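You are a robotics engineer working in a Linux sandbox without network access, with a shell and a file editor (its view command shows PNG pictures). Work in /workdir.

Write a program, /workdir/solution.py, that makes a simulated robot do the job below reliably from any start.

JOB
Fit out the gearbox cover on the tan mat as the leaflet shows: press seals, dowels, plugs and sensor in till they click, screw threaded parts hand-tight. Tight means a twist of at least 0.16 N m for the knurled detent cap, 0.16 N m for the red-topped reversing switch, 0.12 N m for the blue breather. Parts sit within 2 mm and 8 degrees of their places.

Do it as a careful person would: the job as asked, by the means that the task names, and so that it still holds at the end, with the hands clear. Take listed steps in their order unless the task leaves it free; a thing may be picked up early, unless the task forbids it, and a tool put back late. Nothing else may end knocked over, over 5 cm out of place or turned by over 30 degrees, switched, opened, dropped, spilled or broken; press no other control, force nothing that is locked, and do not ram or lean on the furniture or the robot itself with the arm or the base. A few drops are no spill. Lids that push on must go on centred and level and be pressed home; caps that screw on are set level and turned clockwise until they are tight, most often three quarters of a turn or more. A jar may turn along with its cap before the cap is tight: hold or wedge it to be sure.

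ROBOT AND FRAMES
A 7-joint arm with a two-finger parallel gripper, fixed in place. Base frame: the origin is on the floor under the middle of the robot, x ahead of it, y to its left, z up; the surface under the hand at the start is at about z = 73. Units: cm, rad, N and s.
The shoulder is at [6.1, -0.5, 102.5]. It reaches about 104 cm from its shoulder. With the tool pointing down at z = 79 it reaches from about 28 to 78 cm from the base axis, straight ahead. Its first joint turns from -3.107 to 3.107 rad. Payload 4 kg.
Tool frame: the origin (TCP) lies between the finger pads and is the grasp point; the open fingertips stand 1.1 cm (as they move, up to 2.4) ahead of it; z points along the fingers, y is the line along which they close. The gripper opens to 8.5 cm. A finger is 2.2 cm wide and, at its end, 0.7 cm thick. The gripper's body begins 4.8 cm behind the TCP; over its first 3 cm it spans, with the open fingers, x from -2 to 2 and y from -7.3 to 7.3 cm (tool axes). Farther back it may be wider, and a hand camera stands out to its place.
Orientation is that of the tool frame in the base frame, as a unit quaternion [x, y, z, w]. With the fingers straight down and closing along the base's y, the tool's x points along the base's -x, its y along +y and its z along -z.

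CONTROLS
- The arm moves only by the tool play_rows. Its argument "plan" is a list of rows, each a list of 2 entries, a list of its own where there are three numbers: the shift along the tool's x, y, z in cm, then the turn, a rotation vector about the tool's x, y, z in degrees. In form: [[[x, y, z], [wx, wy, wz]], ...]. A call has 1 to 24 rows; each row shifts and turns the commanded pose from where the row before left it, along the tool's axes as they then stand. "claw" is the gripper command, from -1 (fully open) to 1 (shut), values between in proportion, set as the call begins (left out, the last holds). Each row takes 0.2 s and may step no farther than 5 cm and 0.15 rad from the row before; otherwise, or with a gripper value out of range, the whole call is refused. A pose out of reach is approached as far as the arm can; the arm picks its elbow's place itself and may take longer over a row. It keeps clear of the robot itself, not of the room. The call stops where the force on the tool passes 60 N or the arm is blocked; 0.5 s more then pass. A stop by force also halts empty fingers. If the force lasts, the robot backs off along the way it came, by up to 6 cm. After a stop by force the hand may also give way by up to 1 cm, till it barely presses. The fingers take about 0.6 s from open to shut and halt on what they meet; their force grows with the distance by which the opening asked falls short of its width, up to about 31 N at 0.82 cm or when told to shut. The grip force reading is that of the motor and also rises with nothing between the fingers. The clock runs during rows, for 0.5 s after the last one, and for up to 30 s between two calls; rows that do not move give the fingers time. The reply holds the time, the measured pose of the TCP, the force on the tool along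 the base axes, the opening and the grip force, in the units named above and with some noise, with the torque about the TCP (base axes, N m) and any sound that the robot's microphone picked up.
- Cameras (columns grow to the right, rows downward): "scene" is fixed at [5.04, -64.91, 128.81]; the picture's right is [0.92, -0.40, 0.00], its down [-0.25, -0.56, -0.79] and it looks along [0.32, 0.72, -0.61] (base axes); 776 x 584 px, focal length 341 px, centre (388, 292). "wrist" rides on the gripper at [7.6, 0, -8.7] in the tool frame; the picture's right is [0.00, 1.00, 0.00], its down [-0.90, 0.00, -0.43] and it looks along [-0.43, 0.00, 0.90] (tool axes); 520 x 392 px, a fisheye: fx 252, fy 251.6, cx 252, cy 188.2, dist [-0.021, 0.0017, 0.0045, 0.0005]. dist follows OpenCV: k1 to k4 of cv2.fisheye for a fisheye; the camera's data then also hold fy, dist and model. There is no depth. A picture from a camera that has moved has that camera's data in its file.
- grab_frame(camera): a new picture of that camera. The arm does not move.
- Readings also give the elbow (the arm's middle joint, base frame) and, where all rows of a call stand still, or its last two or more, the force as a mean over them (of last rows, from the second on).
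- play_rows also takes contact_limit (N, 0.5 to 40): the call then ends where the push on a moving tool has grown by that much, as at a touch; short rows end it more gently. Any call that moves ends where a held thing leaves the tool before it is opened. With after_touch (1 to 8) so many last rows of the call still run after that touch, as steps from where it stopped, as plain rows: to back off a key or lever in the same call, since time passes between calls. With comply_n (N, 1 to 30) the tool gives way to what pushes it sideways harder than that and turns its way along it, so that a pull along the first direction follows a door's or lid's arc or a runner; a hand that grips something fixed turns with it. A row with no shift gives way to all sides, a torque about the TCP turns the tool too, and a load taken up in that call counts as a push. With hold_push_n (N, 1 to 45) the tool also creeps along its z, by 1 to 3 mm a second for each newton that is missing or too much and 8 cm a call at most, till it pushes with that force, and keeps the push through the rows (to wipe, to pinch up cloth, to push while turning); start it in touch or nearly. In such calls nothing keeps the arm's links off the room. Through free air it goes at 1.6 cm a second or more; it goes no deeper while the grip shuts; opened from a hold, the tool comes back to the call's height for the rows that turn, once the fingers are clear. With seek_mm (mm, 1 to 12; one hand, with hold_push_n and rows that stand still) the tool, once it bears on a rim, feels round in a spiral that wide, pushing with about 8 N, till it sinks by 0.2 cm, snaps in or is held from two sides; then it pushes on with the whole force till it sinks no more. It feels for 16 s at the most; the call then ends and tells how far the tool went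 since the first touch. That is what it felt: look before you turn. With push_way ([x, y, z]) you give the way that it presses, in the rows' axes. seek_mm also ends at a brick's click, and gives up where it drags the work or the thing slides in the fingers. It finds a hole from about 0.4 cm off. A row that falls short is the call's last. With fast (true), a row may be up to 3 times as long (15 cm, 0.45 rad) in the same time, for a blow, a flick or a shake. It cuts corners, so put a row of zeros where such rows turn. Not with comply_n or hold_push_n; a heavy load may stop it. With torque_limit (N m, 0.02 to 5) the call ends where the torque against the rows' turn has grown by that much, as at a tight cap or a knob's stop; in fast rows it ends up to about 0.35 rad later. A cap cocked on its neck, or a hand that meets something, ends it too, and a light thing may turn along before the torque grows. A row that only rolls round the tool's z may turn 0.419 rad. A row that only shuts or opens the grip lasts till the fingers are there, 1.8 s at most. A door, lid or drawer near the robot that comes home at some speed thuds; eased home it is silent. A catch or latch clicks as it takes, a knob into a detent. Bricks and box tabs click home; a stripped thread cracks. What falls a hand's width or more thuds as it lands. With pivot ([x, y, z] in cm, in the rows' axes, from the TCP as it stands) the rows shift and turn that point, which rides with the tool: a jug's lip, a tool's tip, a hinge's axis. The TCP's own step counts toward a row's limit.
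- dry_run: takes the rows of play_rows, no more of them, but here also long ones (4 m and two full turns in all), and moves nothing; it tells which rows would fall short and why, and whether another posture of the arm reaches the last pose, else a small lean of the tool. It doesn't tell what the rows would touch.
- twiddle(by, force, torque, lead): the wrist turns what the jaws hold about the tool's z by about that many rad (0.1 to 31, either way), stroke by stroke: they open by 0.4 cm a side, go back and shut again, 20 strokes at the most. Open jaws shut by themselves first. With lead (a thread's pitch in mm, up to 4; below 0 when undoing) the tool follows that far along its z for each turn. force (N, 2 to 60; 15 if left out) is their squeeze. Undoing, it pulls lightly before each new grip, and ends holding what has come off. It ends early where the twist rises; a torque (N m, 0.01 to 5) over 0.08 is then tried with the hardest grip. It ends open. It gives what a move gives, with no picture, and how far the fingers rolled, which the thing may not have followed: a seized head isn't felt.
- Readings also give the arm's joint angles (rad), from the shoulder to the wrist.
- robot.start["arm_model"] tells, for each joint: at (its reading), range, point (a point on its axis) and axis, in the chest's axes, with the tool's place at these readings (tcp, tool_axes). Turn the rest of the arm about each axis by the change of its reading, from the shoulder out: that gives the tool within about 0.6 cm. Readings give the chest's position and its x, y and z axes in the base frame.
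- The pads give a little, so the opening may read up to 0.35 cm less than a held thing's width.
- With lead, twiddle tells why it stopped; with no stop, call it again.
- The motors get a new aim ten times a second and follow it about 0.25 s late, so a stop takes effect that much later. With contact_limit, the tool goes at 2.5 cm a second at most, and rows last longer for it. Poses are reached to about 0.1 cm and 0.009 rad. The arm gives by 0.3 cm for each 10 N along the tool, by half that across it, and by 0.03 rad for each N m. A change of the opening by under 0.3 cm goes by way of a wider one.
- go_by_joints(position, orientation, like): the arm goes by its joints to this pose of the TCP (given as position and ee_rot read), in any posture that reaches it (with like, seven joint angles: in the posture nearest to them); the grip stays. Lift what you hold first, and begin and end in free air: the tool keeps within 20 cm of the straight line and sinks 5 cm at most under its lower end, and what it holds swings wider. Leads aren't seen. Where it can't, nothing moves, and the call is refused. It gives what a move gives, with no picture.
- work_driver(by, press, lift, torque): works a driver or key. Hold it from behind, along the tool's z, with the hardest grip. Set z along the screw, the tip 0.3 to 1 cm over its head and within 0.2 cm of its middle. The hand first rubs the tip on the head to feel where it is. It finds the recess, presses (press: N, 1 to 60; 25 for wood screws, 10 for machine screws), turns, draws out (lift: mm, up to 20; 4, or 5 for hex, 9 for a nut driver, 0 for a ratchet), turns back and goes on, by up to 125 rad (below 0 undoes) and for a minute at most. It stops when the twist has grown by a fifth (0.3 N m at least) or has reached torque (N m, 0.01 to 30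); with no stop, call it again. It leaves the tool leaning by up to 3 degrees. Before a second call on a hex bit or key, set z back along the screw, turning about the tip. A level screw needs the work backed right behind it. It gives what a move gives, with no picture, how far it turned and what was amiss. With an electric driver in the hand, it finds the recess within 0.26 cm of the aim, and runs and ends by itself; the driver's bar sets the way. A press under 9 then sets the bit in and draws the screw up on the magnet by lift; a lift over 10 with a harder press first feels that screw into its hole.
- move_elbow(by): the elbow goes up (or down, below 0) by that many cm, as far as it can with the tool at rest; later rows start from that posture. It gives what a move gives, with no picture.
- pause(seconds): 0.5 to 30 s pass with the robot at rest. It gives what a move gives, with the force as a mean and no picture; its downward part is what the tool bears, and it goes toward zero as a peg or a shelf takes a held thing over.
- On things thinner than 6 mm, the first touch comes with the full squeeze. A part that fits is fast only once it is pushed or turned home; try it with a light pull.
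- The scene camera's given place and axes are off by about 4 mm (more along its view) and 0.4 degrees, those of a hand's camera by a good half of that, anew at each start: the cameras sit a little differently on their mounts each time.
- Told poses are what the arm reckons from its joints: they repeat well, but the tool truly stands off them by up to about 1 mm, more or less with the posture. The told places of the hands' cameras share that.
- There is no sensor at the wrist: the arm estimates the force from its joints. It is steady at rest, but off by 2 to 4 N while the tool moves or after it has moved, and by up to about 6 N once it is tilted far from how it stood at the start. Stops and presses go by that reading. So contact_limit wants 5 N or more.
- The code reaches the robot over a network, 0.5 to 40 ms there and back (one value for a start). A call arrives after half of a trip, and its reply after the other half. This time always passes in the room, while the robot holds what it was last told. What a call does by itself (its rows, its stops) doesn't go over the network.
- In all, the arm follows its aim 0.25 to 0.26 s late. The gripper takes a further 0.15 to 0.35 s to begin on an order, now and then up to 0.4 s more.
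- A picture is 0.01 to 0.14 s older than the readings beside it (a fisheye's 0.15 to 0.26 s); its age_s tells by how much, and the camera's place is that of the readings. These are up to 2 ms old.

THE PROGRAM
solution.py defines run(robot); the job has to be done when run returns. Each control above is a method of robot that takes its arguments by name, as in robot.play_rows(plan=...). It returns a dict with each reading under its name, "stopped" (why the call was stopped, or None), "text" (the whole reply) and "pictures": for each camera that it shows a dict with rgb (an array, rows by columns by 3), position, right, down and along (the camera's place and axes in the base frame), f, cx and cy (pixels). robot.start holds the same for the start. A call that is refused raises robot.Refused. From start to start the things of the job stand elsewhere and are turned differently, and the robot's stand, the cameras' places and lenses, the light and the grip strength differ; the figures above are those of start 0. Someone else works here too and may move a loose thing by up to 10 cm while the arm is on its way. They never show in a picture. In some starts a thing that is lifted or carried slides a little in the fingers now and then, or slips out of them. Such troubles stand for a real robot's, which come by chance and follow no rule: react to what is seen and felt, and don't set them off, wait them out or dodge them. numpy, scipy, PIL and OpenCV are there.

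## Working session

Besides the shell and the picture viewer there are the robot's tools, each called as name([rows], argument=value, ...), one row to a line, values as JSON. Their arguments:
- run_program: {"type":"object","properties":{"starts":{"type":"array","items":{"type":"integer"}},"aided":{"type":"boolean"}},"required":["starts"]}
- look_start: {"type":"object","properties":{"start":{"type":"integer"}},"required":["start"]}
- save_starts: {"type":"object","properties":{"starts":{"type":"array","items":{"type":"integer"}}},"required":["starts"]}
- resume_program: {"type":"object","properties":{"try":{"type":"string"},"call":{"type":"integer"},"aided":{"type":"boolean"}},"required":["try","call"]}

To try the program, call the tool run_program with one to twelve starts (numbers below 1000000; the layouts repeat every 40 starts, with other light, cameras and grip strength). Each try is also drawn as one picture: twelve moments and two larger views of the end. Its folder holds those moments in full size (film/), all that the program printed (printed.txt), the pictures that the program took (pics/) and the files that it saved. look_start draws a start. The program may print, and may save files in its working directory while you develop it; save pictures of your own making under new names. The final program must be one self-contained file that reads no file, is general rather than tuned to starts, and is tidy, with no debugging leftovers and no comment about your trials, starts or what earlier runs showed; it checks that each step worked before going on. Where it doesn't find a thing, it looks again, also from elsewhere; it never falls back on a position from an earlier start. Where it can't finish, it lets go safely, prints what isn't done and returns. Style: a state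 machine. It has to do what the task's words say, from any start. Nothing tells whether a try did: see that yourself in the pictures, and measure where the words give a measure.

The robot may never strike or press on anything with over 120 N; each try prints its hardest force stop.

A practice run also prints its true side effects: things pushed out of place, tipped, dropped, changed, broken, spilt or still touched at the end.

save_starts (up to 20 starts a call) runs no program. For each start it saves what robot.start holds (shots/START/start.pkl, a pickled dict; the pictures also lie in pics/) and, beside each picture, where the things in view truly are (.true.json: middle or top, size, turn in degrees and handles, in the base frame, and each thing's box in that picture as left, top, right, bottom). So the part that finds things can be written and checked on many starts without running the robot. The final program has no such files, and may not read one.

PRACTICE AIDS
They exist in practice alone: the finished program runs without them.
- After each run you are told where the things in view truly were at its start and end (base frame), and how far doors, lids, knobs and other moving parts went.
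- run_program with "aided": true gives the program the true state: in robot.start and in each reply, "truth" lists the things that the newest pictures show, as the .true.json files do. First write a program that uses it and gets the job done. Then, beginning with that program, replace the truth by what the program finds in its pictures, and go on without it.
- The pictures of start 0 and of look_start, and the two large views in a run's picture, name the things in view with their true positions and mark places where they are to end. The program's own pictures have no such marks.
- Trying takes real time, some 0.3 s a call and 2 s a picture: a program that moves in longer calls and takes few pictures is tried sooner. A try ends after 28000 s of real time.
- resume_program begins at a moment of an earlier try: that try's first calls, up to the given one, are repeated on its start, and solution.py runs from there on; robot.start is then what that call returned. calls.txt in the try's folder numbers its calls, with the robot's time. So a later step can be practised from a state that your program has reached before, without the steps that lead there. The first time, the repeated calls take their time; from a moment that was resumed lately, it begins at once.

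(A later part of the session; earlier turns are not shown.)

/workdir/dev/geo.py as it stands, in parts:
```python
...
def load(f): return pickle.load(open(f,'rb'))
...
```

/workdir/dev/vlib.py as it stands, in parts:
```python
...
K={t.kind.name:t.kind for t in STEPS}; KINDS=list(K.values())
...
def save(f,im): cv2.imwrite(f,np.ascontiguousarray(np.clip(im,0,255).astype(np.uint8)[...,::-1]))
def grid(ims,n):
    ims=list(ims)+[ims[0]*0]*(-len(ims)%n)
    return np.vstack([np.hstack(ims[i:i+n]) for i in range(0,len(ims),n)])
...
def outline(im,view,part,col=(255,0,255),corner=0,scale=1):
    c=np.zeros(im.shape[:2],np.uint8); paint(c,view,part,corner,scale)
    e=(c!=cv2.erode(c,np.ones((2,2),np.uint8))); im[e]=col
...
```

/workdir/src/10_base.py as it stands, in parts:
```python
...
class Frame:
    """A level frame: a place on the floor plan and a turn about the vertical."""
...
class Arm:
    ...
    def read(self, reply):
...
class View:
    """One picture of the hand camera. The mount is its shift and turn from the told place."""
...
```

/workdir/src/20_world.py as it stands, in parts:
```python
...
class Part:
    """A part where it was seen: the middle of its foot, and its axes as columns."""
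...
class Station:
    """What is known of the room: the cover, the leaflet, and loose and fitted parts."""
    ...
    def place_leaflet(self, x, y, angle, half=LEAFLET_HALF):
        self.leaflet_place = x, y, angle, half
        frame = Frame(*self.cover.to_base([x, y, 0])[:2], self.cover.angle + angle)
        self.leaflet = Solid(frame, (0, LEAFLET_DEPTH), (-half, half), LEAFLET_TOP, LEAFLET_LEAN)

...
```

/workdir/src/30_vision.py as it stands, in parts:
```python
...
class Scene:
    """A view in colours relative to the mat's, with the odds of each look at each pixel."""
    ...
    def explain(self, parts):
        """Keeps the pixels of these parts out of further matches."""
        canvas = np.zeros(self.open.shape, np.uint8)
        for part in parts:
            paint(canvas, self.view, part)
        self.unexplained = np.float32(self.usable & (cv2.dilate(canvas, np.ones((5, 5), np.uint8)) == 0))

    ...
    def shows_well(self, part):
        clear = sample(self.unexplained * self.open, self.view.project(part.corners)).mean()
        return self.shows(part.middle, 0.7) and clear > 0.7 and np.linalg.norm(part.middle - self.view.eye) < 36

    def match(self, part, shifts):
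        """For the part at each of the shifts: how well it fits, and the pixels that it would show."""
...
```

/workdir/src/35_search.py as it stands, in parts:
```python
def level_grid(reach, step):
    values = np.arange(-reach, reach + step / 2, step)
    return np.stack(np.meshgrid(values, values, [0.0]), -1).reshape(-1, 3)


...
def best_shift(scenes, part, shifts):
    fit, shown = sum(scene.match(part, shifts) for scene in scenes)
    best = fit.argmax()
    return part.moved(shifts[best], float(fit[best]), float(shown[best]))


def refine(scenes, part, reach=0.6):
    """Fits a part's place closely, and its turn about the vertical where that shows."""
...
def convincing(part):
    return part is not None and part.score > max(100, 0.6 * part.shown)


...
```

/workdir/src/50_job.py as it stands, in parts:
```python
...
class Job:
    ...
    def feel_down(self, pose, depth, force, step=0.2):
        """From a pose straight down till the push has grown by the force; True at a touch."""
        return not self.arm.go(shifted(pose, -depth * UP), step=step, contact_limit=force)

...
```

run_program(starts=[4,13,19,22,28,37,39,9,30,33], aided=true)

```text
start 4: the program ran to its end; ended at 986 s after 481 calls; force stops 0; side effects: none; picture: runs/011_start4/film.png
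truly, at the start (base frame, cm): large ball bearing middle [49.5, 59.7, 73.8], turned 82.0 degrees; small ball bearing middle [50.1, 8.2, 73.7], turned -30.0 degrees; detent plunger middle [66.1, 29.4, 73.6], turned -121.0 degrees; green detent spring middle [34.2, 21.2, 74.3], turned -48.0 degrees; large oil seal middle [25.9, 31.9, 73.6], turned 135.0 degrees; small oil seal middle [67.2, -6.7, 73.6], turned 4.0 degrees; hollow dowel middle [53.2, 0.7, 74.1], turned 27.0 degrees; hollow dowel middle [38.5, 23.8, 74.1], turned 16.0 degrees; yellow port plug middle [46.9, 50.9, 73.8], turned 93.0 degrees; yellow port plug middle [31.6, 36.4, 73.8], turned -109.0 degrees; yellow port plug middle [44.0, 19.5, 73.8], turned 37.0 degrees; knurled detent cap middle [45.3, 38.3, 74.3], turned -91.0 degrees; black speed sensor middle [74.2, -2.0, 75.2], turned -153.0 degrees; red-topped reversing switch middle [80.4, 1.1, 74.6], turned -20.0 degrees; blue breather middle [59.5, -2.6, 74.7], turned 81.0 degrees; bronze planet bush middle [15.6, 43.8, 74.2], turned 170.0 degrees
truly, at the end (base frame, cm): large ball bearing middle [52.0, 29.1, 77.0], turned 60.0 degrees; small ball bearing middle [59.4, 26.3, 76.9], turned 11.0 degrees; large oil seal middle [52.0, 29.2, 77.6], turned 105.0 degrees; small oil seal middle [59.4, 26.3, 77.5], turned 56.0 degrees; hollow dowel middle [71.2, 17.9, 77.3], turned 48.0 degrees; hollow dowel middle [45.1, 27.7, 77.3], turned 22.0 degrees; yellow port plug middle [58.3, 31.7, 77.3], turned 121.0 degrees; yellow port plug middle [48.9, 23.5, 77.3], turned -135.0 degrees; yellow port plug middle [53.2, 20.4, 77.3], turned -5.0 degrees; knurled detent cap middle [64.9, 23.1, 79.2], turned -107.0 degrees; black speed sensor middle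 [58.8, 18.4, 78.6], turned -45.0 degrees; red-topped reversing switch middle [62.4, 11.2, 78.4], turned 17.0 degrees; blue breather middle [65.9, 16.7, 78.8], turned 104.0 degrees; gearbox cover leaflet middle [73.2, 37.9, 86.3], turned -45.0 degrees
Not done: large oil seal (large): it was not found.

start 13: the program ran to its end; ended at 1402 s after 586 calls; force stops 0; side effects: none; picture: runs/011_start13/film.png
truly, at the start (base frame, cm): large ball bearing middle [42.9, 40.9, 73.8], turned 5.0 degrees; small ball bearing middle [70.9, 1.1, 73.7], turned -85.0 degrees; detent plunger middle [79.0, 11.8, 74.9], turned 105.0 degrees; green detent spring middle [47.7, 31.2, 74.3], turned -160.0 degrees; large oil seal middle [62.9, 64.5, 73.6], turned -148.0 degrees; small oil seal middle [84.1, -2.8, 73.6], turned -46.0 degrees; hollow dowel middle [41.4, 49.5, 74.1], turned -37.0 degrees; hollow dowel middle [87.5, 1.3, 74.1], turned 107.0 degrees; yellow port plug middle [51.7, 27.3, 73.8], turned 177.0 degrees; yellow port plug middle [32.0, 39.7, 73.8], turned 32.0 degrees; yellow port plug middle [52.8, 55.3, 73.8], turned 26.0 degrees; knurled detent cap middle [39.7, 31.1, 74.3], turned 97.0 degrees; black speed sensor middle [56.6, 19.8, 75.2], turned 57.0 degrees; red-topped reversing switch middle [68.2, 12.9, 74.6], turned -141.0 degrees; blue breather middle [78.7, 1.1, 74.7], turned 127.0 degrees
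truly, at the end (base frame, cm): large ball bearing middle [62.6, 32.7, 77.0], turned -15.0 degrees; small ball bearing middle [70.0, 29.9, 76.9], turned -34.0 degrees; large oil seal middle [62.7, 32.7, 77.5], turned 179.0 degrees; small oil seal middle [70.0, 29.8, 77.5], turned -47.0 degrees; hollow dowel middle [55.7, 31.2, 77.3], turned -63.0 degrees; hollow dowel middle [81.8, 21.4, 77.3], turned 118.0 degrees; yellow port plug middle [59.5, 27.0, 77.3], turned 157.0 degrees; yellow port plug middle [68.9, 35.2, 77.3], turned 43.0 degrees; yellow port plug middle [47.0, 37.4, 74.5], turned 118.0 degrees; knurled detent cap middle [75.5, 26.6, 79.4], turned -71.0 degrees; black speed sensor middle [69.4, 21.9, 78.6], turned -45.0 degrees; red-topped reversing switch middle [73.0, 14.7, 78.7], turned 121.0 degrees; blue breather middle [76.5, 20.2, 78.8], turned 148.0 degrees; gearbox cover leaflet middle [84.1, 41.9, 86.3], turned -43.0 degrees; sun shaft bearing middle [42.4, 61.5, 73.6], turned -128.0 degrees; planet gear middle [35.7, 55.5, 74.2], turned 42.0 degrees
Not done: knurled detent cap (detent): it was not found.
Not done: red-topped reversing switch (switch): it is stuck in its bore.
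Not done: yellow port plug (port 3): the hand has no room to take it.

start 19: the program ran to its end; ended at 790 s after 358 calls; force stops 0; side effects: none; picture: runs/011_start19/film.png
truly, at the start (base frame, cm): large ball bearing middle [56.9, 55.3, 73.8], turned -80.0 degrees; small ball bearing middle [96.7, 9.6, 73.7], turned -5.0 degrees; detent plunger middle [50.2, 20.7, 74.9], turned -143.0 degrees; green detent spring middle [56.0, 41.6, 74.3], turned -122.0 degrees; large oil seal middle [39.1, 37.2, 73.6], turned 118.0 degrees; small oil seal middle [72.9, -7.3, 73.6], turned 120.0 degrees; hollow dowel middle [48.0, 13.1, 74.1], turned 114.0 degrees; hollow dowel middle [80.8, 1.8, 74.1], turned 39.0 degrees; yellow port plug middle [46.7, 23.6, 73.8], turned -128.0 degrees; yellow port plug middle [53.8, 46.3, 73.8], turned -47.0 degrees; yellow port plug middle [59.1, 3.7, 73.8], turned 4.0 degrees; knurled detent cap middle [48.5, 35.1, 74.3], turned -23.0 degrees; black speed sensor middle [62.7, 10.1, 75.2], turned -31.0 degrees; red-topped reversing switch middle [65.0, -2.5, 74.6], turned -175.0 degrees; blue breather middle [75.2, 8.4, 74.1], turned -104.0 degrees; bronze planet bush middle [22.6, 43.8, 74.2], turned 170.0 degrees
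truly, at the end (base frame, cm): large ball bearing middle [59.1, 29.1, 77.0], turned -108.0 degrees; small ball bearing middle [94.6, 16.1, 73.7], turned -6.0 degrees; large oil seal middle [59.1, 29.1, 77.5], turned 99.0 degrees; small oil seal middle [72.9, -7.3, 73.6], turned 120.0 degrees; hollow dowel middle [52.1, 27.6, 77.3], turned 134.0 degrees; hollow dowel middle [78.3, 17.9, 77.3], turned 52.0 degrees; yellow port plug middle [60.2, 20.4, 77.3], turned -153.0 degrees; yellow port plug middle [56.0, 23.5, 77.3], turned -66.0 degrees; yellow port plug middle [65.3, 31.7, 77.3], turned 28.0 degrees; knurled detent cap middle [72.0, 23.0, 79.2], turned -36.0 degrees; black speed sensor middle [65.9, 18.4, 78.6], turned -46.0 degrees; red-topped reversing switch middle [69.4, 11.2, 78.4], turned -163.0 degrees; blue breather middle [73.0, 16.7, 78.8], turned -147.0 degrees; gearbox cover leaflet middle [81.3, 37.4, 86.3], turned -47.0 degrees
Not done: small ball bearing (small): the hand has no room to take it.
Not done: small oil seal (small): the part below it is not in.

start 22: the program ran to its end; ended at 864 s after 434 calls; force stops 0; side effects: none; picture: runs/011_start22/film.png
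truly, at the start (base frame, cm): large ball bearing middle [36.4, 26.1, 73.8], turned -121.0 degrees; small ball bearing middle [70.0, -5.1, 73.7], turned -125.0 degrees; detent plunger middle [46.6, 17.2, 74.9], turned -61.0 degrees; green detent spring middle [42.3, 15.4, 74.3], turned -98.0 degrees; large oil seal middle [28.0, 38.3, 73.6], turned -7.0 degrees; small oil seal middle [61.2, -1.7, 73.6], turned -100.0 degrees; hollow dowel middle [50.9, 42.5, 74.1], turned -123.0 degrees; hollow dowel middle [69.4, 11.2, 74.1], turned -156.0 degrees; yellow port plug middle [46.8, 7.5, 73.8], turned -32.0 degrees; yellow port plug middle [27.8, 27.3, 73.8], turned 112.0 degrees; yellow port plug middle [42.0, 47.7, 73.8], turned -167.0 degrees; knurled detent cap middle [38.8, 42.7, 74.3], turned 122.0 degrees; black speed sensor middle [91.7, 13.3, 75.2], turned 83.0 degrees; red-topped reversing switch middle [65.5, -9.8, 74.6], turned 77.0 degrees; blue breather middle [53.3, 6.5, 74.7], turned 88.0 degrees
truly, at the end (base frame, cm): large ball bearing middle [52.1, 29.1, 77.0], turned -132.0 degrees; small ball bearing middle [59.4, 26.3, 76.9], turned -80.0 degrees; large oil seal middle [52.0, 29.1, 77.5], turned -34.0 degrees; small oil seal middle [59.4, 26.3, 77.5], turned -90.0 degrees; hollow dowel middle [45.1, 27.7, 77.3], turned -132.0 degrees; hollow dowel middle [71.2, 17.9, 77.3], turned -88.0 degrees; yellow port plug middle [58.3, 31.7, 77.3], turned 19.0 degrees; yellow port plug middle [53.2, 20.4, 77.3], turned 67.0 degrees; yellow port plug middle [48.9, 23.5, 77.3], turned 172.0 degrees; knurled detent cap middle [64.9, 23.0, 79.2], turned 98.0 degrees; black speed sensor middle [58.8, 18.4, 78.6], turned -46.0 degrees; red-topped reversing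 switch middle [62.4, 11.2, 78.4], turned 77.0 degrees; blue breather middle [65.9, 16.7, 78.8], turned 101.0 degrees; gearbox cover leaflet middle [74.5, 38.6, 86.3], turned -45.0 degrees
All parts are fitted.

start 28: the program ran to its end; ended at 1449 s after 658 calls; force stops 0; side effects: none; picture: runs/011_start28/film.png
truly, at the start (base frame, cm): large ball bearing middle [36.5, 58.5, 73.8], turned 159.0 degrees; small ball bearing middle [49.2, 19.9, 73.7], turned 178.0 degrees; green detent spring middle [47.0, 46.9, 74.3], turned -159.0 degrees; large oil seal middle [33.0, 33.4, 73.6], turned 48.0 degrees; small oil seal middle [69.6, 0.5, 73.6], turned -171.0 degrees; hollow dowel middle [34.4, 44.2, 74.1], turned -146.0 degrees; hollow dowel middle [45.1, 15.8, 74.1], turned 95.0 degrees; yellow port plug middle [46.5, 56.4, 73.8], turned 63.0 degrees; yellow port plug middle [33.5, 50.6, 73.8], turned -105.0 degrees; yellow port plug middle [43.7, 51.2, 73.8], turned 71.0 degrees; knurled detent cap middle [40.9, 43.4, 74.3], turned -75.0 degrees; black speed sensor middle [59.0, 3.7, 75.2], turned -74.0 degrees; red-topped reversing switch middle [54.6, 11.1, 74.6], turned 31.0 degrees; blue breather middle [71.0, 18.3, 74.1], turned -108.0 degrees; gearbox cover leaflet middle [75.7, 43.6, 86.3], turned -46.0 degrees
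truly, at the end (base frame, cm): large ball bearing middle [36.5, 58.5, 73.8], turned 159.0 degrees; small ball bearing middle [59.4, 33.3, 76.9], turned -158.0 degrees; large oil seal middle [33.0, 33.4, 73.6], turned 48.0 degrees; small oil seal middle [59.4, 33.4, 77.5], turned -123.0 degrees; hollow dowel middle [45.1, 34.7, 77.3], turned -162.0 degrees; hollow dowel middle [71.2, 25.0, 77.3], turned 101.0 degrees; yellow port plug middle [53.2, 27.4, 77.4], turned 6.0 degrees; yellow port plug middle [48.9, 30.5, 77.3], turned -131.0 degrees; yellow port plug middle [58.3, 38.7, 77.3], turned 82.0 degrees; knurled detent cap middle [64.9, 30.1, 79.5], turned 4.0 degrees; black speed sensor middle [58.8, 25.4, 78.6], turned -45.0 degrees; red-topped reversing switch middle [62.4, 18.2, 78.7], turned 145.0 degrees; blue breather middle [65.9, 23.7, 78.8], turned -171.0 degrees; gearbox cover leaflet middle [75.7, 43.6, 86.3], turned -46.0 degrees
Not done: large ball bearing (large): it took too many tries.
Not done: large oil seal (large): the part below it is not in.
Not done: knurled detent cap (detent): it is stuck in its bore.
Not done: red-topped reversing switch (switch): it is stuck in its bore.

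start 37: the program ran to its end; ended at 1082 s after 554 calls; force stops 0; side effects: none; picture: runs/011_start37/film.png
truly, at the start (base frame, cm): large ball bearing middle [49.5, 69.2, 73.8], turned 137.0 degrees; small ball bearing middle [63.8, 13.8, 73.7], turned -118.0 degrees; detent plunger middle [41.8, 34.5, 74.9], turned 144.0 degrees; green detent spring middle [74.2, 16.7, 74.3], turned 13.0 degrees; large oil seal middle [23.1, 59.2, 73.6], turned -56.0 degrees; small oil seal middle [67.4, 6.7, 73.6], turned -27.0 degrees; hollow dowel middle [43.7, 56.0, 74.1], turned 52.0 degrees; hollow dowel middle [76.0, 19.7, 74.1], turned -141.0 degrees; yellow port plug middle [42.1, 28.4, 73.8], turned -177.0 degrees; yellow port plug middle [33.3, 60.1, 73.8], turned 72.0 degrees; yellow port plug middle [55.8, 13.5, 73.8], turned 114.0 degrees; knurled detent cap middle [47.4, 75.8, 74.3], turned -19.0 degrees; black speed sensor middle [48.5, 23.7, 75.2], turned 98.0 degrees; red-topped reversing switch middle [82.2, 22.7, 74.6], turned -98.0 degrees; blue breather middle [58.6, 18.8, 74.7], turned -85.0 degrees
truly, at the end (base frame, cm): large ball bearing middle [48.5, 46.8, 77.0], turned 156.0 degrees; small ball bearing middle [63.8, 13.8, 73.7], turned -118.0 degrees; detent plunger middle [61.4, 40.8, 78.1], turned 136.0 degrees; green detent spring middle [61.4, 40.7, 78.5], turned 21.0 degrees; large oil seal middle [48.9, 45.4, 77.9], turned -115.0 degrees; small oil seal middle [67.4, 6.7, 73.6], turned -27.0 degrees; hollow dowel middle [67.7, 35.6, 77.3], turned 23.0 degrees; hollow dowel middle [41.5, 45.3, 77.3], turned -104.0 degrees; yellow port plug middle [54.7, 49.3, 77.3], turned -170.0 degrees; yellow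 port plug middle [49.6, 38.0, 77.3], turned 5.0 degrees; yellow port plug middle [45.4, 41.1, 77.3], turned 144.0 degrees; knurled detent cap middle [47.4, 75.8, 74.3], turned -19.0 degrees; black speed sensor middle [55.3, 36.1, 78.6], turned -45.0 degrees; red-topped reversing switch middle [58.8, 28.8, 78.7], turned 38.0 degrees; blue breather middle [62.4, 34.4, 78.8], turned -70.0 degrees; gearbox cover leaflet middle [71.2, 54.4, 86.3], turned -43.0 degrees
Not done: small ball bearing (small): it took too many tries.
Not done: large oil seal (large): it was not found.
Not done: small oil seal (small): the part below it is not in.
Not done: knurled detent cap (detent): it took too many tries.
Not done: red-topped reversing switch (switch): it is stuck in its bore.

start 39: the program ran to its end; ended at 879 s after 420 calls; force stops 0; side effects: none; picture: runs/011_start39/film.png
truly, at the start (base frame, cm): large ball bearing middle [39.4, 25.7, 73.8], turned 62.0 degrees; small ball bearing middle [59.3, 1.2, 73.7], turned -2.0 degrees; detent plunger middle [67.9, -3.9, 74.9], turned 146.0 degrees; green detent spring middle [34.8, 19.6, 74.3], turned 33.0 degrees; large oil seal middle [38.1, 41.7, 73.6], turned -167.0 degrees; small oil seal middle [84.4, 0.7, 73.6], turned 5.0 degrees; hollow dowel middle [30.9, 36.3, 74.1], turned 102.0 degrees; hollow dowel middle [73.9, -4.6, 74.1], turned 65.0 degrees; yellow port plug middle [44.1, 30.8, 73.8], turned -97.0 degrees; yellow port plug middle [46.4, 14.7, 73.8], turned 164.0 degrees; yellow port plug middle [42.7, 10.5, 73.8], turned 27.0 degrees; knurled detent cap middle [46.5, 37.7, 74.3], turned -122.0 degrees; black speed sensor middle [51.4, 5.3, 75.2], turned 73.0 degrees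; red-topped reversing switch middle [75.9, -10.2, 74.6], turned -20.0 degrees; blue breather middle [87.9, 12.4, 74.7], turned 151.0 degrees; bronze planet bush middle [19.1, 40.3, 74.2], turned 170.0 degrees
truly, at the end (base frame, cm): large ball bearing middle [55.6, 25.5, 77.0], turned 51.0 degrees; small ball bearing middle [62.9, 22.8, 76.9], turned 44.0 degrees; large oil seal middle [55.6, 25.6, 77.5], turned 167.0 degrees; small oil seal middle [62.9, 22.8, 77.5], turned 22.0 degrees; hollow dowel middle [48.6, 24.1, 77.3], turned 80.0 degrees; hollow dowel middle [74.8, 14.3, 77.3], turned 134.0 degrees; yellow port plug middle [56.7, 16.8, 77.3], turned -133.0 degrees; yellow port plug middle [61.8, 28.1, 77.3], turned -143.0 degrees; yellow port plug middle [52.5, 19.9, 77.3], turned 34.0 degrees; knurled detent cap middle [68.5, 19.5, 79.2], turned -89.0 degrees; black speed sensor middle [62.4, 14.8, 78.6], turned -45.0 degrees; red-topped reversing switch middle [65.9, 7.6, 78.4], turned -45.0 degrees; blue breather middle [69.4, 13.1, 78.8], turned 130.0 degrees; gearbox cover leaflet middle [74.3, 36.6, 86.3], turned -44.0 degrees
All parts are fitted.

start 9: the program ran to its end; ended at 907 s after 460 calls; force stops 0; side effects: none; picture: runs/011_start9/film.png
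truly, at the start (base frame, cm): large ball bearing middle [28.2, 53.4, 73.8], turned -132.0 degrees; small ball bearing middle [56.8, 11.0, 73.7], turned 13.0 degrees; detent plunger middle [68.4, 31.3, 74.9], turned -66.0 degrees; green detent spring middle [26.1, 31.7, 74.3], turned 66.0 degrees; large oil seal middle [25.6, 40.8, 73.6], turned 76.0 degrees; small oil seal middle [78.7, 20.8, 73.6], turned -161.0 degrees; hollow dowel middle [36.9, 27.8, 74.1], turned 158.0 degrees; hollow dowel middle [44.2, 25.7, 74.1], turned 37.0 degrees; yellow port plug middle [30.7, 33.5, 73.8], turned -66.0 degrees; yellow port plug middle [21.4, 47.6, 73.8], turned 115.0 degrees; yellow port plug middle [44.1, 53.3, 73.8], turned -138.0 degrees; knurled detent cap middle [41.1, 67.6, 74.3], turned 126.0 degrees; black speed sensor middle [42.6, 31.3, 75.2], turned 64.0 degrees; red-topped reversing switch middle [71.5, 17.5, 74.6], turned -132.0 degrees; blue breather middle [66.4, 22.7, 75.1], turned -86.0 degrees; bronze planet bush middle [8.5, 58.0, 74.2], turned 170.0 degrees
truly, at the end (base frame, cm): large ball bearing middle [45.0, 43.3, 77.0], turned -150.0 degrees; small ball bearing middle [52.3, 40.4, 76.9], turned 54.0 degrees; large oil seal middle [45.0, 43.3, 77.6], turned 127.0 degrees; small oil seal middle [52.3, 40.4, 77.5], turned -125.0 degrees; hollow dowel middle [64.1, 32.0, 77.3], turned 144.0 degrees; hollow dowel middle [38.0, 41.8, 77.3], turned 56.0 degrees; yellow port plug middle [51.2, 45.8, 77.3], turned -46.0 degrees; yellow port plug middle [41.9, 37.6, 77.3], turned 88.0 degrees; yellow port plug middle [46.1, 34.5, 77.3], turned -106.0 degrees; knurled detent cap middle [57.8, 37.2, 79.2], turned 89.0 degrees; black speed sensor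 middle [51.8, 32.5, 78.6], turned -45.0 degrees; red-topped reversing switch middle [55.3, 25.3, 78.4], turned -88.0 degrees; blue breather middle [58.8, 30.8, 78.8], turned 109.0 degrees; gearbox cover leaflet middle [66.5, 52.2, 86.3], turned -44.0 degrees
Not done: large oil seal (large): it was not found.

start 30: the program ran to its end; ended at 759 s after 387 calls; force stops 0; side effects: none; picture: runs/011_start30/film.png
truly, at the start (base frame, cm): large ball bearing middle [25.1, 46.3, 73.8], turned -110.0 degrees; small ball bearing middle [55.4, 5.2, 73.7], turned -97.0 degrees; detent plunger middle [57.8, 0.2, 74.9], turned 65.0 degrees; green detent spring middle [25.4, 29.6, 74.3], turned -60.0 degrees; large oil seal middle [26.3, 59.7, 73.6], turned -155.0 degrees; small oil seal middle [65.3, 6.2, 73.6], turned -153.0 degrees; hollow dowel middle [42.4, 11.6, 74.1], turned 39.0 degrees; hollow dowel middle [68.6, 16.8, 74.1], turned 51.0 degrees; yellow port plug middle [12.3, 50.0, 73.8], turned -177.0 degrees; yellow port plug middle [22.9, 26.1, 73.8], turned -48.0 degrees; yellow port plug middle [18.3, 32.0, 73.8], turned -70.0 degrees; knurled detent cap middle [36.8, 62.3, 74.3], turned -121.0 degrees; black speed sensor middle [36.0, 16.6, 75.2], turned -15.0 degrees; red-topped reversing switch middle [57.5, 19.4, 74.6], turned 41.0 degrees; blue breather middle [76.0, 27.6, 74.7], turned -40.0 degrees; bronze planet bush middle [1.4, 50.9, 74.2], turned 170.0 degrees
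truly, at the end (base frame, cm): large ball bearing middle [37.9, 36.2, 77.0], turned -130.0 degrees; large oil seal middle [38.5, 39.0, 77.8], turned -173.0 degrees; small oil seal middle [45.3, 33.4, 77.5], turned 147.0 degrees; hollow dowel middle [30.9, 34.7, 77.3], turned 75.0 degrees; hollow dowel middle [57.1, 25.0, 77.3], turned 62.0 degrees; yellow port plug middle [39.0, 27.4, 77.3], turned 51.0 degrees; yellow port plug middle [44.1, 38.7, 77.3], turned -25.0 degrees; yellow port plug middle [34.8, 30.5, 77.3], turned -93.0 degrees; knurled detent cap middle [50.8, 30.1, 79.2], turned 174.0 degrees; black speed sensor middle [36.0, 16.6, 75.2], turned -15.0 degrees; red-topped reversing switch middle [57.5, 19.4, 74.6], turned 41.0 degrees; blue breather middle [51.8, 23.7, 78.8], turned -105.0 degrees; gearbox cover leaflet middle [58.4, 46.0, 86.3], turned -44.0 degrees
Not done: large oil seal (large): it was not found.
Not done: red-topped reversing switch (switch): the hand has no room to take it.
Not done: black speed sensor (sensor): the hand has no room to take it.

start 33: the program ran to its end; ended at 977 s after 483 calls; force stops 0; side effects: none; picture: runs/011_start33/film.png
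truly, at the start (base frame, cm): large ball bearing middle [48.4, 56.4, 73.8], turned -162.0 degrees; small ball bearing middle [59.6, 16.2, 73.7], turned -76.0 degrees; detent plunger middle [85.2, 27.6, 74.9], turned 54.0 degrees; green detent spring middle [53.7, 20.6, 74.3], turned 20.0 degrees; large oil seal middle [38.8, 54.8, 73.6], turned -49.0 degrees; small oil seal middle [81.2, 18.7, 73.6], turned 136.0 degrees; hollow dowel middle [27.5, 40.8, 74.1], turned 153.0 degrees; hollow dowel middle [36.3, 33.0, 74.1], turned -84.0 degrees; yellow port plug middle [28.1, 47.7, 73.8], turned 19.0 degrees; yellow port plug middle [34.4, 39.3, 73.8], turned 31.0 degrees; yellow port plug middle [20.5, 51.2, 73.8], turned 29.0 degrees; knurled detent cap middle [49.6, 71.2, 74.3], turned 143.0 degrees; black speed sensor middle [64.7, 5.6, 75.2], turned -28.0 degrees; red-topped reversing switch middle [66.9, 23.3, 74.6], turned -158.0 degrees; blue breather middle [87.9, 22.6, 74.7], turned -50.0 degrees; bronze planet bush middle [15.6, 58.0, 74.2], turned 170.0 degrees
truly, at the end (base frame, cm): large ball bearing middle [52.1, 43.2, 77.0], turned 180.0 degrees; small ball bearing middle [59.4, 40.4, 76.9], turned -43.0 degrees; large oil seal middle [50.6, 44.4, 77.8], turned -68.0 degrees; small oil seal middle [59.4, 40.4, 77.5], turned 159.0 degrees; hollow dowel middle [71.2, 32.0, 77.3], turned 116.0 degrees; hollow dowel middle [45.0, 41.8, 77.3], turned -78.0 degrees; yellow port plug middle [48.9, 37.6, 77.3], turned -5.0 degrees; yellow port plug middle [58.3, 45.8, 77.3], turned 47.0 degrees; yellow port plug middle [53.2, 34.5, 77.3], turned -83.0 degrees; knurled detent cap middle [64.9, 37.2, 79.2], turned 109.0 degrees; black speed sensor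 middle [58.8, 32.5, 78.6], turned -46.0 degrees; red-topped reversing switch middle [62.4, 25.3, 78.4], turned 92.0 degrees; blue breather middle [65.9, 30.8, 78.8], turned -45.0 degrees; gearbox cover leaflet middle [73.5, 53.2, 86.3], turned -45.0 degrees
Not done: large oil seal (large): it was not found.
```

```bash
cd /workdir && cat > dev/sum.py <<'E'
"""Per step: the states gone through, shown only where they are not the plain way."""
import sys,re,glob
for d in sys.argv[1:]:
  for f in sorted(glob.glob(d+'/log.txt'),key=lambda f:int(f.split('start')[1].split('/')[0])):
    steps=[]; n=0; pre=[]
    for l in open(f):
        m=re.match(r'   (\d+) ',l)
        if m: n=int(m[1])
        if l.startswith('next_step'): steps.append([None,n,[]]); continue
        cur=steps[-1][2] if steps else pre
        m=re.match(r'([a-z_]+) (.*?) ?sw ',l)
        if m:
            if steps and not steps[-1][0]: steps[-1][0]=m[2]
            cur.append(m[1])
        elif l.startswith(('GAVE','REFUSED','Trace')): cur.append('<'+l.strip()[:60]+'>')
        elif 'passed its limit' in l: cur.append(f'!60N@{n}')
        elif 'thud' in l: cur.append(f'!thud@{n}')
        elif 'crack' in l: cur.append(f'!crack@{n}')
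        elif 'blocked' in l: cur.append(f'!blocked@{n}')
        elif 'seek_mm' in l: cur.append('seek')
    print('==',f.split('/')[-2],' '.join(pre))
    for name,n,st in steps:
        s=' '.join(st).replace('approach pick carry set_in','OK').replace('approach pick set_down','re')
        if not re.fullmatch(r'(re )?OK (seek )?(press|screw) done|finish',s): print(f'  {name} @{n}:',re.sub(r'\b(\w+ \w+|\w+)( \1\b){2,}',lambda m:f'({m[1]})*',s)[:330])
E
python dev/sum.py 'runs/011_*'
```

```text
== 011_start4 find_cover survey
  large oil seal/large @65: approach pick carry lost search <GAVE UP it was not found>
  detent plunger/detent @142: re search re OK press done
  green detent spring/detent @217: approach search OK press done
== 011_start9 find_cover survey
  large oil seal/large @66: approach pick carry lost search OK lost search <GAVE UP it was not found>
== 011_start13 find_cover survey
  large oil seal/large @66: re lost search OK press done
  knurled detent cap/detent @192: OK screw take_out lost search <GAVE UP it was not found>
  red-topped reversing switch/switch @281: OK screw take_out <GAVE UP it is stuck in its bore>
  yellow port plug/port 1 @390: approach pick carry lost search approach pick carry lost search OK press done
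  yellow port plug/port 3 @465: approach pick search approach pick search approach pick search approach search re search approach <GAVE UP the hand has no room to take it>
== 011_start19 find_cover survey
  small ball bearing/small @59: approach search approach <GAVE UP the hand has no room to take it>
  None @88: <GAVE UP the part below it is not in>
== 011_start22 find_cover survey
  large ball bearing/large @20: approach search OK press done
  blue breather/vent @193: re search re OK screw done
== 011_start28 find_cover survey
  large ball bearing/large @20: (approach search)* approach <GAVE UP it took too many tries>
  None @322: <GAVE UP the part below it is not in>
  green detent spring/detent @385: <REFUSED it found no way there; nothing moved> OK press done
  knurled detent cap/detent @408: approach search OK screw take_out <GAVE UP it is stuck in its bore>
  red-topped reversing switch/switch @474: OK screw take_out <GAVE UP it is stuck in its bore>
  hollow dowel/dowel 1 @519: approach pick search OK press done
== 011_start30 find_cover survey
  large oil seal/large @65: approach pick search approach pick carry lost search <GAVE UP it was not found>
  red-topped reversing switch/switch @258: approach search approach <GAVE UP the hand has no room to take it>
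  black speed sensor/sensor @264: approach <GAVE UP the hand has no room to take it>
== 011_start33 find_cover survey
  large ball bearing/large @20: approach pick search OK seek press done
  large oil seal/large @81: approach pick search OK lost search <GAVE UP it was not found>
== 011_start37 find_cover survey
  small ball bearing/small @55: (approach search)* approach <GAVE UP it took too many tries>
  large oil seal/large @127: approach pick carry lost search approach pick lost search OK lost search <GAVE UP it was not found>
  None @214: <GAVE UP the part below it is not in>
  knurled detent cap/detent @260: (approach search)* approach <GAVE UP it took too many tries>
  red-topped reversing switch/switch @352: re OK screw take_out <GAVE UP it is stuck in its bore>
  yellow port plug/port 2 @494: approach pick lost search OK press done
== 011_start39 find_cover survey
  knurled detent cap/detent @161: approach pick search OK screw done
```

```bash
cd /workdir && show(){ awk -v a=$2 -v b=$3 '/^   [0-9]+ /{n=$1} n>=a && n<=b' runs/$1/log.txt | grep -v " picture " | sed -e 's/ j \[.*//' -e "s/[{}']//g" -e 's/contact_limit/lim/' | cut -c1-${4:-175}; }; declare -f show > dev/show.sh; show 011_start4 72 84; echo; show 011_start30 72 78;  show 011_start30 88 97; echo; show 011_start33 98 118
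```

```text
   72 t124 1  p[26.02, 31.83, 75.47] f[-1, 0, 0] w7.21 g0.0 
   73 t126 3 claw: -0.2 p[26.02, 31.83, 75.5] f[-1, -1, 2] w5.17 g1.8 
   74 t127 4  p[26.02, 31.74, 78.45] f[-2, 0, 0] w5.13 g1.3 
carry large oil seal/large sw 0 tilt 0
  TRUTH carry [26.0, 31.7, 76.3] yaw 136.0 tilt 1 z [75.6, 76.9] from bore [-26.19   2.64] in hand off [-0.03  0.    0.25]
   76 t130 8  p[52.19, 28.98, 82.52] f[-1, 0, 0] w5.13 g0.3 
lost large oil seal/large sw 0 tilt -0
  TRUTH lost [52.1, 29.0, 80.3] yaw 110.0 tilt 0 z [79.7, 81.0] from bore [-0.09 -0.06] in hand off [-0.04 -0.06  0.32]
   78 t131 5  p[52.19, 28.99, 82.53] f[-1, 0, 0] w5.13 g0.4 
   79 t132 1  p[52.22, 29.03, 85.51] f[-1, 0, -1] w5.13 g0.6 
search large oil seal/large sw -0 tilt -0
   80 t134 10 claw: -1.0 p[46.94, 30.8, 88.01] f[-1, -1, 0] w8.53 g0.1 
   82 t138 17 claw: -1.0 p[51.6, 23.44, 87.88] f[0, 0, 2] w8.53 g0.1 
   84 t145 23 claw: -1.0 p[54.27, 26.34, 87.92] f[-2, -2, 0] w8.53 g0.1 

   72 t123 3 claw: -0.69 p[26.33, 59.58, 75.45] f[0, 1, 0] w7.25 g0.1 
   73 t124 3  p[26.35, 59.56, 79.44] f[0, 0, 0] w7.25 g0.0 
search large oil seal/large sw 15 tilt 0
   74 t128 12 claw: -1.0 p[21.16, 57.62, 87.9] f[1, 0, 0] w8.51 g0.0 
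   76 t132 17 claw: -1.0 p[29.39, 54.85, 87.89] f[-1, -1, -1] w8.51 g0.1 
  missing [] odd []
approach large oil seal/large sw 56 tilt 12
   78 t135 8 claw: -0.69 p[26.34, 59.66, 81.44] f[0, -1, -1] w7.25 g0.0 
   88 t145 5  p[37.87, 36.12, 82.53] f[-1, 0, 0] w5.15 g0.8 
   89 t146 1  p[37.89, 36.16, 85.57] f[0, 0, 0] w5.15 g0.9 
search large oil seal/large sw -0 tilt 0
   90 t149 10 claw: -1.0 p[32.27, 36.46, 87.88] f[1, 0, 1] w8.51 g0.0 
   92 t153 17 claw: -1.0 p[38.94, 30.62, 87.96] f[-1, 2, -1] w8.51 g0.0 
   94 t159 23 claw: -1.0 p[38.86, 32.53, 87.88] f[0, -2, 0] w8.51 g0.0 
   96 t162 14 claw: -1.0 p[38.26, 24.99, 94.02] f[0, -1, 0] w8.51 g0.0 

   98 t170 5 lim: 10 p[38.74, 54.93, 75.45] f[-1, -1, 0] w7.21 g0.1 
   99 t171 1  p[38.65, 54.93, 75.48] f[0, 0, 0] w7.21 g0.0 
   100 t173 3 claw: -0.2 p[38.67, 54.92, 75.55] f[0, 0, 1] w5.16 g1.5 
   101 t174 4  p[38.67, 54.96, 78.45] f[-1, 1, 0] w5.16 g1.4 
carry large oil seal/large sw 0 tilt -0
  TRUTH carry [38.7, 54.9, 76.5] yaw -49.0 tilt 0 z [75.9, 77.1] from bore [-13.31  11.54] in hand off [-0.05  0.06 -0.  ]
   103 t176 6  p[52.0, 43.35, 82.86] f[-1, -1, 0] w5.16 g1.3 
set_in large oil seal/large sw 0 tilt -0
  TRUTH set_in [52.0, 43.3, 80.9] yaw -65.0 tilt 0 z [80.3, 81.6] from bore [-0.01 -0.06] in hand off [-0.05  0.04  0.01]
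   105 t178 5 lim: 8 p[51.95, 43.28, 80.6] f[-2, 0, 0] w5.12 g1.1 
   106 t178 1  p[51.97, 43.42, 80.65] f[-1, 0, 0] w5.16 g1.0 
   107 t179 1  p[52.0, 43.29, 80.52] f[0, 0, 0] w5.12 g0.9 
   108 t180 1  p[52.05, 43.35, 80.64] f[0, 0, 0] w5.16 g0.6 
lost large oil seal/large sw 0 tilt -1
  TRUTH lost [52.0, 43.3, 78.7] yaw -65.0 tilt 0 z [78.1, 79.3] from bore [-0.01 -0.06] in hand off [-0.08  0.   -0.01]
   110 t181 5  p[52.02, 43.43, 80.64] f[0, 1, 0] w5.12 g1.2 
   111 t182 1  p[52.02, 43.36, 83.61] f[0, 0, 0] w5.16 g0.9 
search large oil seal/large sw 0 tilt -0
   112 t185 10 claw: -1.0 p[46.47, 44.24, 87.97] f[0, 0, 0] w8.53 g0.1 
   114 t189 17 claw: -1.0 p[52.57, 37.72, 87.83] f[-2, -1, 1] w8.53 g0.1 
   116 t194 23 claw: -1.0 p[53.04, 39.96, 87.93] f[0, 0, 0] w8.53 g0.1 
   118 t198 15 claw: -1.0 p[52.2, 32.3, 93.92] f[-1, 0, 0] w8.53 g0.1 
```

```bash
cd /workdir && . dev/show.sh; for r in 13 28 37; do echo == $r; grep -A9 "^screw" runs/011_start$r/log.txt | grep -E "^screw|twiddle|TRUTH take" | sed -e 's/ j \[.*//' -e "s/[{}']//g" | cut -c1-250; done
```

```text
== 13
screw knurled detent cap/detent sw -0 tilt 7
   208 t390 twiddle by: 24.0, lead: 1.5, torque: 0.22 p[75.24, 26.54, 81.92] f[0, 1, 0] w4.65 g0.1 fingers rolled: 15.359 | strokes: 6
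   209 t426 twiddle by: 24.0, lead: 1.5, torque: 0.22 p[75.27, 26.57, 81.95] f[1, 0, 0] w4.53 g0.1 fingers rolled: 3.142 | strokes: 4 | stopped: the twist at the wrist rose to the torque asked for
   210 t503 twiddle by: -24.0, lead: -1.5 p[75.03, 26.5, 83.25] f[1, 0, 0] w0.0 g27.2 fingers rolled: -10.036 | strokes: 6 | stopped: the grip shut on nothing
  TRUTH take_out [75.5, 26.6, 79.4] yaw -71.0 tilt 0 z [78.0, 80.8] from bore [0.04 0.11] in hand off [0.17 0.06 1.66]
screw blue breather/vent sw -0 tilt 5
   277 t673 twiddle by: 24.0, lead: 1.5, torque: 0.17 p[76.37, 20.2, 81.66] f[0, 1, 0] w3.75 g0.0 fingers rolled: 15.359 | strokes: 6
   278 t708 twiddle by: 24.0, lead: 1.5, torque: 0.17 p[76.34, 20.25, 81.6] f[1, 1, 0] w3.72 g0.0 fingers rolled: 3.159 | strokes: 4 | stopped: the twist at the wrist rose to the torque asked for
screw red-topped reversing switch/switch sw -0 tilt -0
   300 t795 twiddle by: 24.0, lead: 1.5, torque: 0.22 p[72.93, 14.71, 80.77] f[2, 0, -1] w4.09 g0.1 fingers rolled: 15.533 | strokes: 6
   301 t835 twiddle by: 24.0, lead: 1.5, torque: 0.22 p[72.91, 14.79, 80.7] f[1, 0, -1] w4.09 g0.2 fingers rolled: 5.62 | strokes: 4 | stopped: the twist at the wrist rose to the torque asked for
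   302 t905 twiddle by: -24.0, lead: -1.5 p[72.87, 14.7, 81.04] f[2, 0, -2] w4.09 g0.0 fingers rolled: -14.155 | strokes: 6
  TRUTH take_out [73.0, 14.7, 78.7] yaw 121.0 tilt 0 z [77.1, 80.4] from bore [0.09 0.08] in hand off [-0.13 -0.01  0.5 ]
== 28
screw knurled detent cap/detent sw 0 tilt 0
   432 t803 twiddle by: 24.0, lead: 1.5, torque: 0.22 p[64.94, 30.11, 81.59] f[0, 0, 0] w4.64 g0.0 fingers rolled: 15.533 | strokes: 6
   433 t830 twiddle by: 24.0, lead: 1.5, torque: 0.22 p[64.91, 30.06, 81.58] f[1, 0, 0] w4.55 g0.1 fingers rolled: 2.496 | strokes: 3 | stopped: the twist at the wrist rose to the torque asked for
   434 t901 twiddle by: -24.0, lead: -1.5 p[65.0, 30.13, 81.95] f[1, -2, -1] w4.55 g0.0 fingers rolled: -14.329 | strokes: 6
  TRUTH take_out [64.9, 30.1, 79.5] yaw 2.0 tilt 0 z [78.2, 80.9] from bore [-0.06  0.06] in hand off [ 0.13 -0.    0.28]
screw blue breather/vent sw -0 tilt 0
   470 t1023 twiddle by: 24.0, lead: 1.5, torque: 0.17 p[65.95, 23.78, 81.72] f[1, 0, 0] w3.76 g0.0 fingers rolled: 15.708 | strokes: 6
   471 t1050 twiddle by: 24.0, lead: 1.5, torque: 0.17 p[65.89, 23.75, 81.63] f[1, -1, 0] w3.76 g0.0 fingers rolled: 2.496 | strokes: 3 | stopped: the twist at the wrist rose to the torque asked for
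screw red-topped reversing switch/switch sw -0 tilt 0
   487 t1131 twiddle by: 24.0, lead: 1.5, torque: 0.22 p[62.35, 18.23, 80.42] f[1, -1, 0] w4.12 g0.2 fingers rolled: 15.882 | strokes: 6
   488 t1157 twiddle by: 24.0, lead: 1.5, torque: 0.22 p[62.39, 18.2, 80.41] f[1, 0, 1] w4.12 g0.0 fingers rolled: 2.513 | strokes: 3 | stopped: the twist at the wrist rose to the torque asked for
   489 t1220 twiddle by: -24.0, lead: -1.5 p[62.44, 18.28, 80.8] f[1, 0, 0] w4.12 g0.1 fingers rolled: -14.661 | strokes: 5
  TRUTH take_out [62.4, 18.2, 78.7] yaw 145.0 tilt 0 z [77.1, 80.4] from bore [-0.01  0.03] in hand off [ 0.04 -0.05  0.21]
== 37
screw blue breather/vent sw 0 tilt 0
   348 t595 twiddle by: 24.0, lead: 1.5, torque: 0.17 p[62.34, 34.34, 81.59] f[0, -1, 1] w3.73 g0.0 fingers rolled: 15.708 | strokes: 6
   349 t630 twiddle by: 24.0, lead: 1.5, torque: 0.17 p[62.42, 34.36, 81.53] f[0, -1, 0] w3.73 g0.1 fingers rolled: 2.985 | strokes: 4 | stopped: the twist at the wrist rose to the torque asked for
screw red-topped reversing switch/switch sw -0 tilt -0
   382 t731 twiddle by: 24.0, lead: 1.5, torque: 0.22 p[58.77, 28.82, 80.31] f[0, -1, 1] w4.07 g0.0 fingers rolled: 15.882 | strokes: 6
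   383 t757 twiddle by: 24.0, lead: 1.5, torque: 0.22 p[58.88, 28.83, 80.32] f[0, -1, -1] w4.07 g0.1 fingers rolled: 2.356 | strokes: 3 | stopped: the twist at the wrist rose to the torque asked for
   384 t826 twiddle by: -24.0, lead: -1.5 p[58.86, 28.91, 80.82] f[-1, -2, 0] w4.07 g0.1 fingers rolled: -14.678 | strokes: 6
  TRUTH take_out [58.8, 28.8, 78.7] yaw 38.0 tilt 0 z [77.1, 80.4] from bore [-0.11 -0.11] in hand off [ 0.07 -0.04  0.33]
```

```bash
cd /workdir && cat >> dev/vlib.py <<'E'
def load_pic(run,i):
    """Station as it was known at picture i of a traced run, and the picture's view."""
    d=pickle.load(open(f'/workdir/runs/{run}/data.pkl','rb')); st=Station(Frame(*d['cover'])); st.place_leaflet(*d['leaflet'])
    if i>=1000: i=min(range(len(d['D'])),key=lambda k:abs(d['D'][k]['n']-(i-1000)))
    x=d['D'][i]; st.loose=[Part(K[n],f,a) for n,f,a in x['loose'] or []]; st.fitted=[Part(K[n],f,a) for n,f,a in x['fitted'] or []]
    v=View(x['pic'],types.SimpleNamespace(point=x['point'],axes=x['axes'],opening=x['opening']),d['mount']); v.tag=x['tag']; v.truth=x['truth']; v.x=x; v.i=i
    return st,v
def bright(v,k=1.0): return cv2.resize(v.rgb*min(2.5,200/np.percentile(v.rgb,88)),None,fx=k,fy=k,interpolation=cv2.INTER_CUBIC)
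E
cat > /tmp/v1.py <<'E'
exec(open('/workdir/dev/vlib.py').read())
ims=[]
for run,n in (('011_start28',1022),('011_start37',1057),('011_start37',1262),('011_start22',1022),('011_start28',1410),('011_start4',1219)):
    st,v=load_pic(run,n); im=bright(v); kind=K[v.x['step'][0]]
    part=min((p for p in st.loose if p.kind is kind),key=lambda p:np.linalg.norm(p.foot-v.tool[0]))
    sc=Scene(v,st); sc.explain([o for o in st.loose if o is not part]); seen=refine([sc],part)
    t=min((t for t in v.truth if t['name']==kind.name),key=lambda t:np.linalg.norm(t['centre']-v.tool[0]))
    print(run,v.tag,kind.name,part.middle.round(1),seen.middle.round(1),t['centre'],round(seen.score),round(seen.shown))
    st.loose.remove(part); st.loose.append(seen)
    for p in st.loose:
        sc.explain([o for o in st.loose if o is not p])
        if sc.shows_well(p):
            b=best_shift([sc],p,level_grid(.4,.1))
            if not convincing(b): print('    gone',p.kind.name,p.middle.round(1),round(b.score),round(b.shown),[t['centre'] for t in v.truth if t['name']==p.kind.name]); outline(im,v,p,(255,0,0))
    outline(im,v,seen); ims.append(im)
save('/tmp/a.png',grid(ims,3))
E
python /tmp/v1.py
```

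```text
011_start28 approach large ball bearing [36.6 58.5 73.8] [36.6 58.4 73.8] [36.5, 58.5, 73.8] 880 3390
    gone large ball bearing [36.6 58.4 73.8] 851 3387 [[36.5, 58.5, 73.8]]
011_start37 approach small ball bearing [63.8 13.8 73.7] [63.8 13.8 73.7] [63.8, 13.8, 73.7] 3077 1999
    gone green detent spring [74.3 16.8 74.3] 134 554 [[74.2, 16.7, 74.3]]
011_start37 approach knurled detent cap [47.5 75.8 74.4] [47.4 75.8 74.4] [47.4, 75.8, 74.3] -299 1491
    gone knurled detent cap [47.4 75.8 74.4] -307 1490 [[47.4, 75.8, 74.3]]
011_start22 approach large ball bearing [36.3 26.2 73.8] [36.3 26.2 73.8] [36.4, 26.1, 73.8] 5422 3501
    gone detent plunger [46.5 17.3 74.9] 283 523 [[46.6, 17.2, 74.9]]Traceback (most recent call last):
  File "/tmp/v1.py", line 5, in <module>
    part=min((p for p in st.loose if p.kind is kind),key=lambda p:np.linalg.norm(p.foot-v.tool[0]))
ValueError: min() iterable argument is empty
```

View /tmp/a.png

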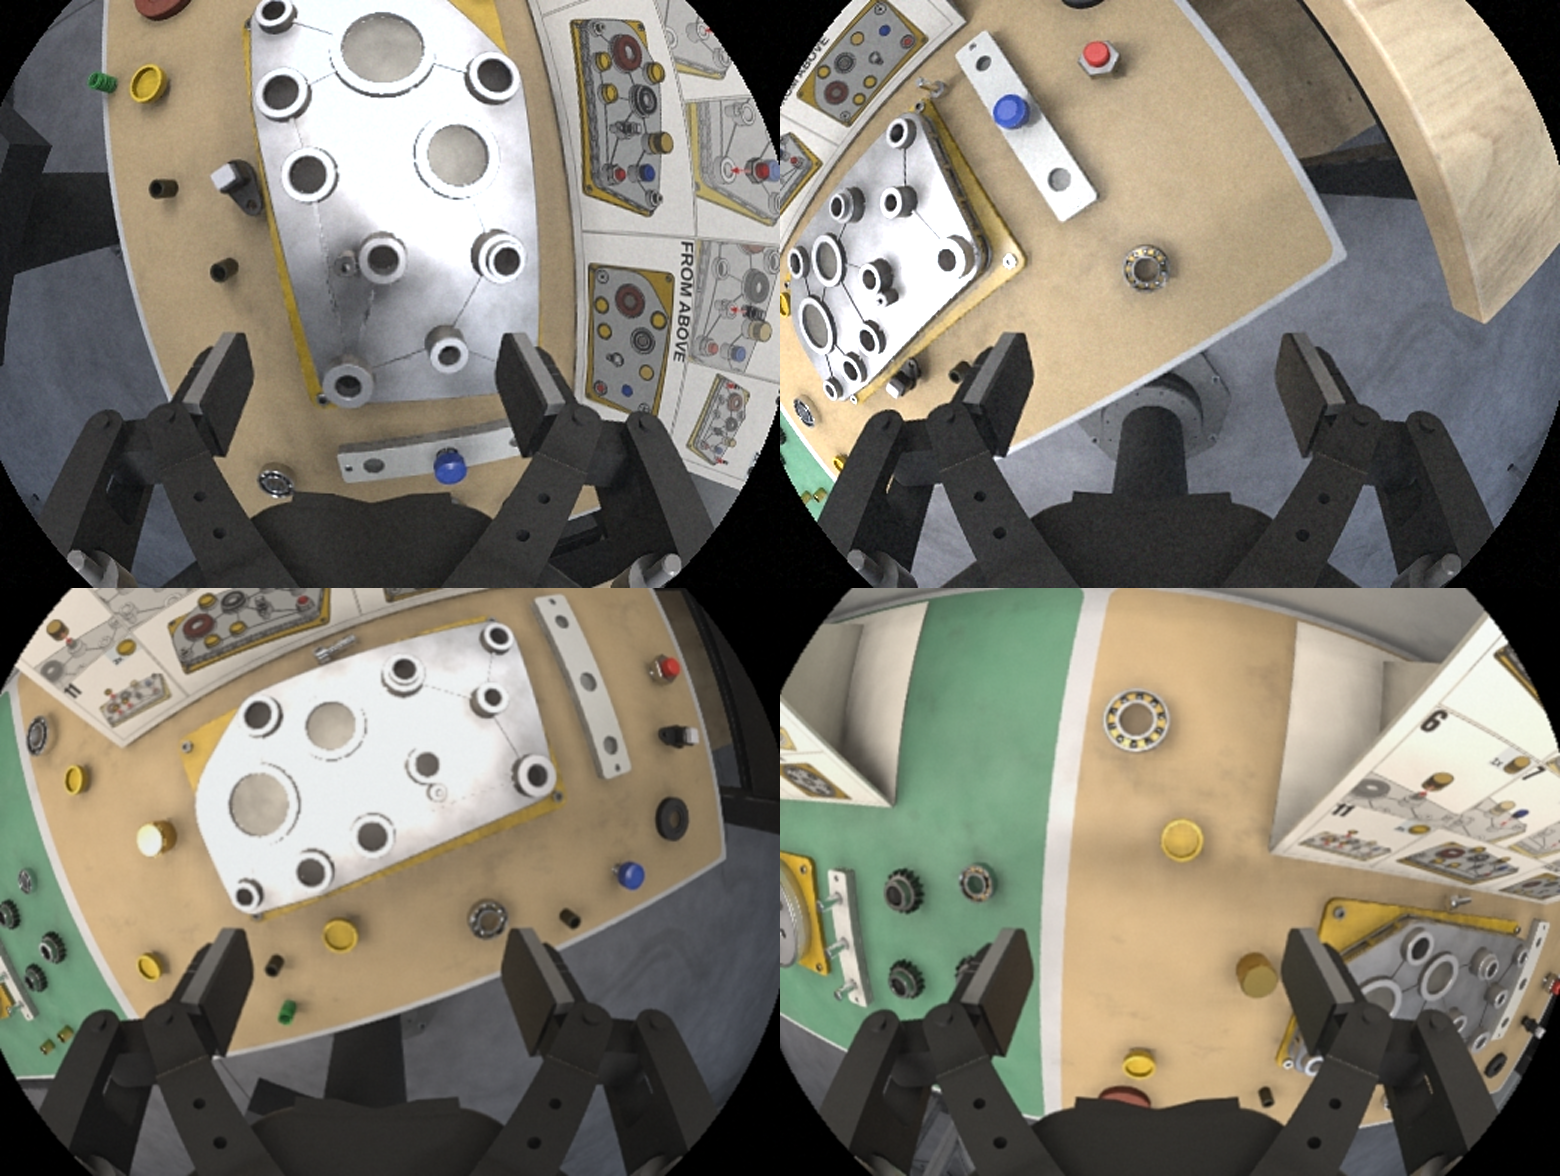

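```bash
cd /workdir && sed -i "s/,('011_start28',1410),('011_start4',1219))/)/; s/grid(ims,3)/grid(ims,2)/" /tmp/v1.py && python /tmp/v1.py >/dev/null; for r in 28 37 22 ; do python -c "
import pickle,numpy as np
d=pickle.load(open('/workdir/runs/011_start$r/data.pkl','rb')); print(np.round(d['leaflet'],2), np.round(d['cover'],2), np.round(d['mount'],3))"; done
```

```text
[ 1.262e+01 -2.350e+00 -2.000e-02  2.100e+01] [58.17 29.76  0.79] [ 0.052  0.066 -0.396  0.001  0.004  0.002]
[11.89 -2.35  0.03 21.  ] [54.66 40.5   0.79] [ 0.059 -0.023  0.163  0.004  0.003  0.003]
[13.11 -0.62  0.   21.  ] [58.03 22.79  0.78] [ 0.203  0.301 -0.037  0.003 -0.001  0.002]
```

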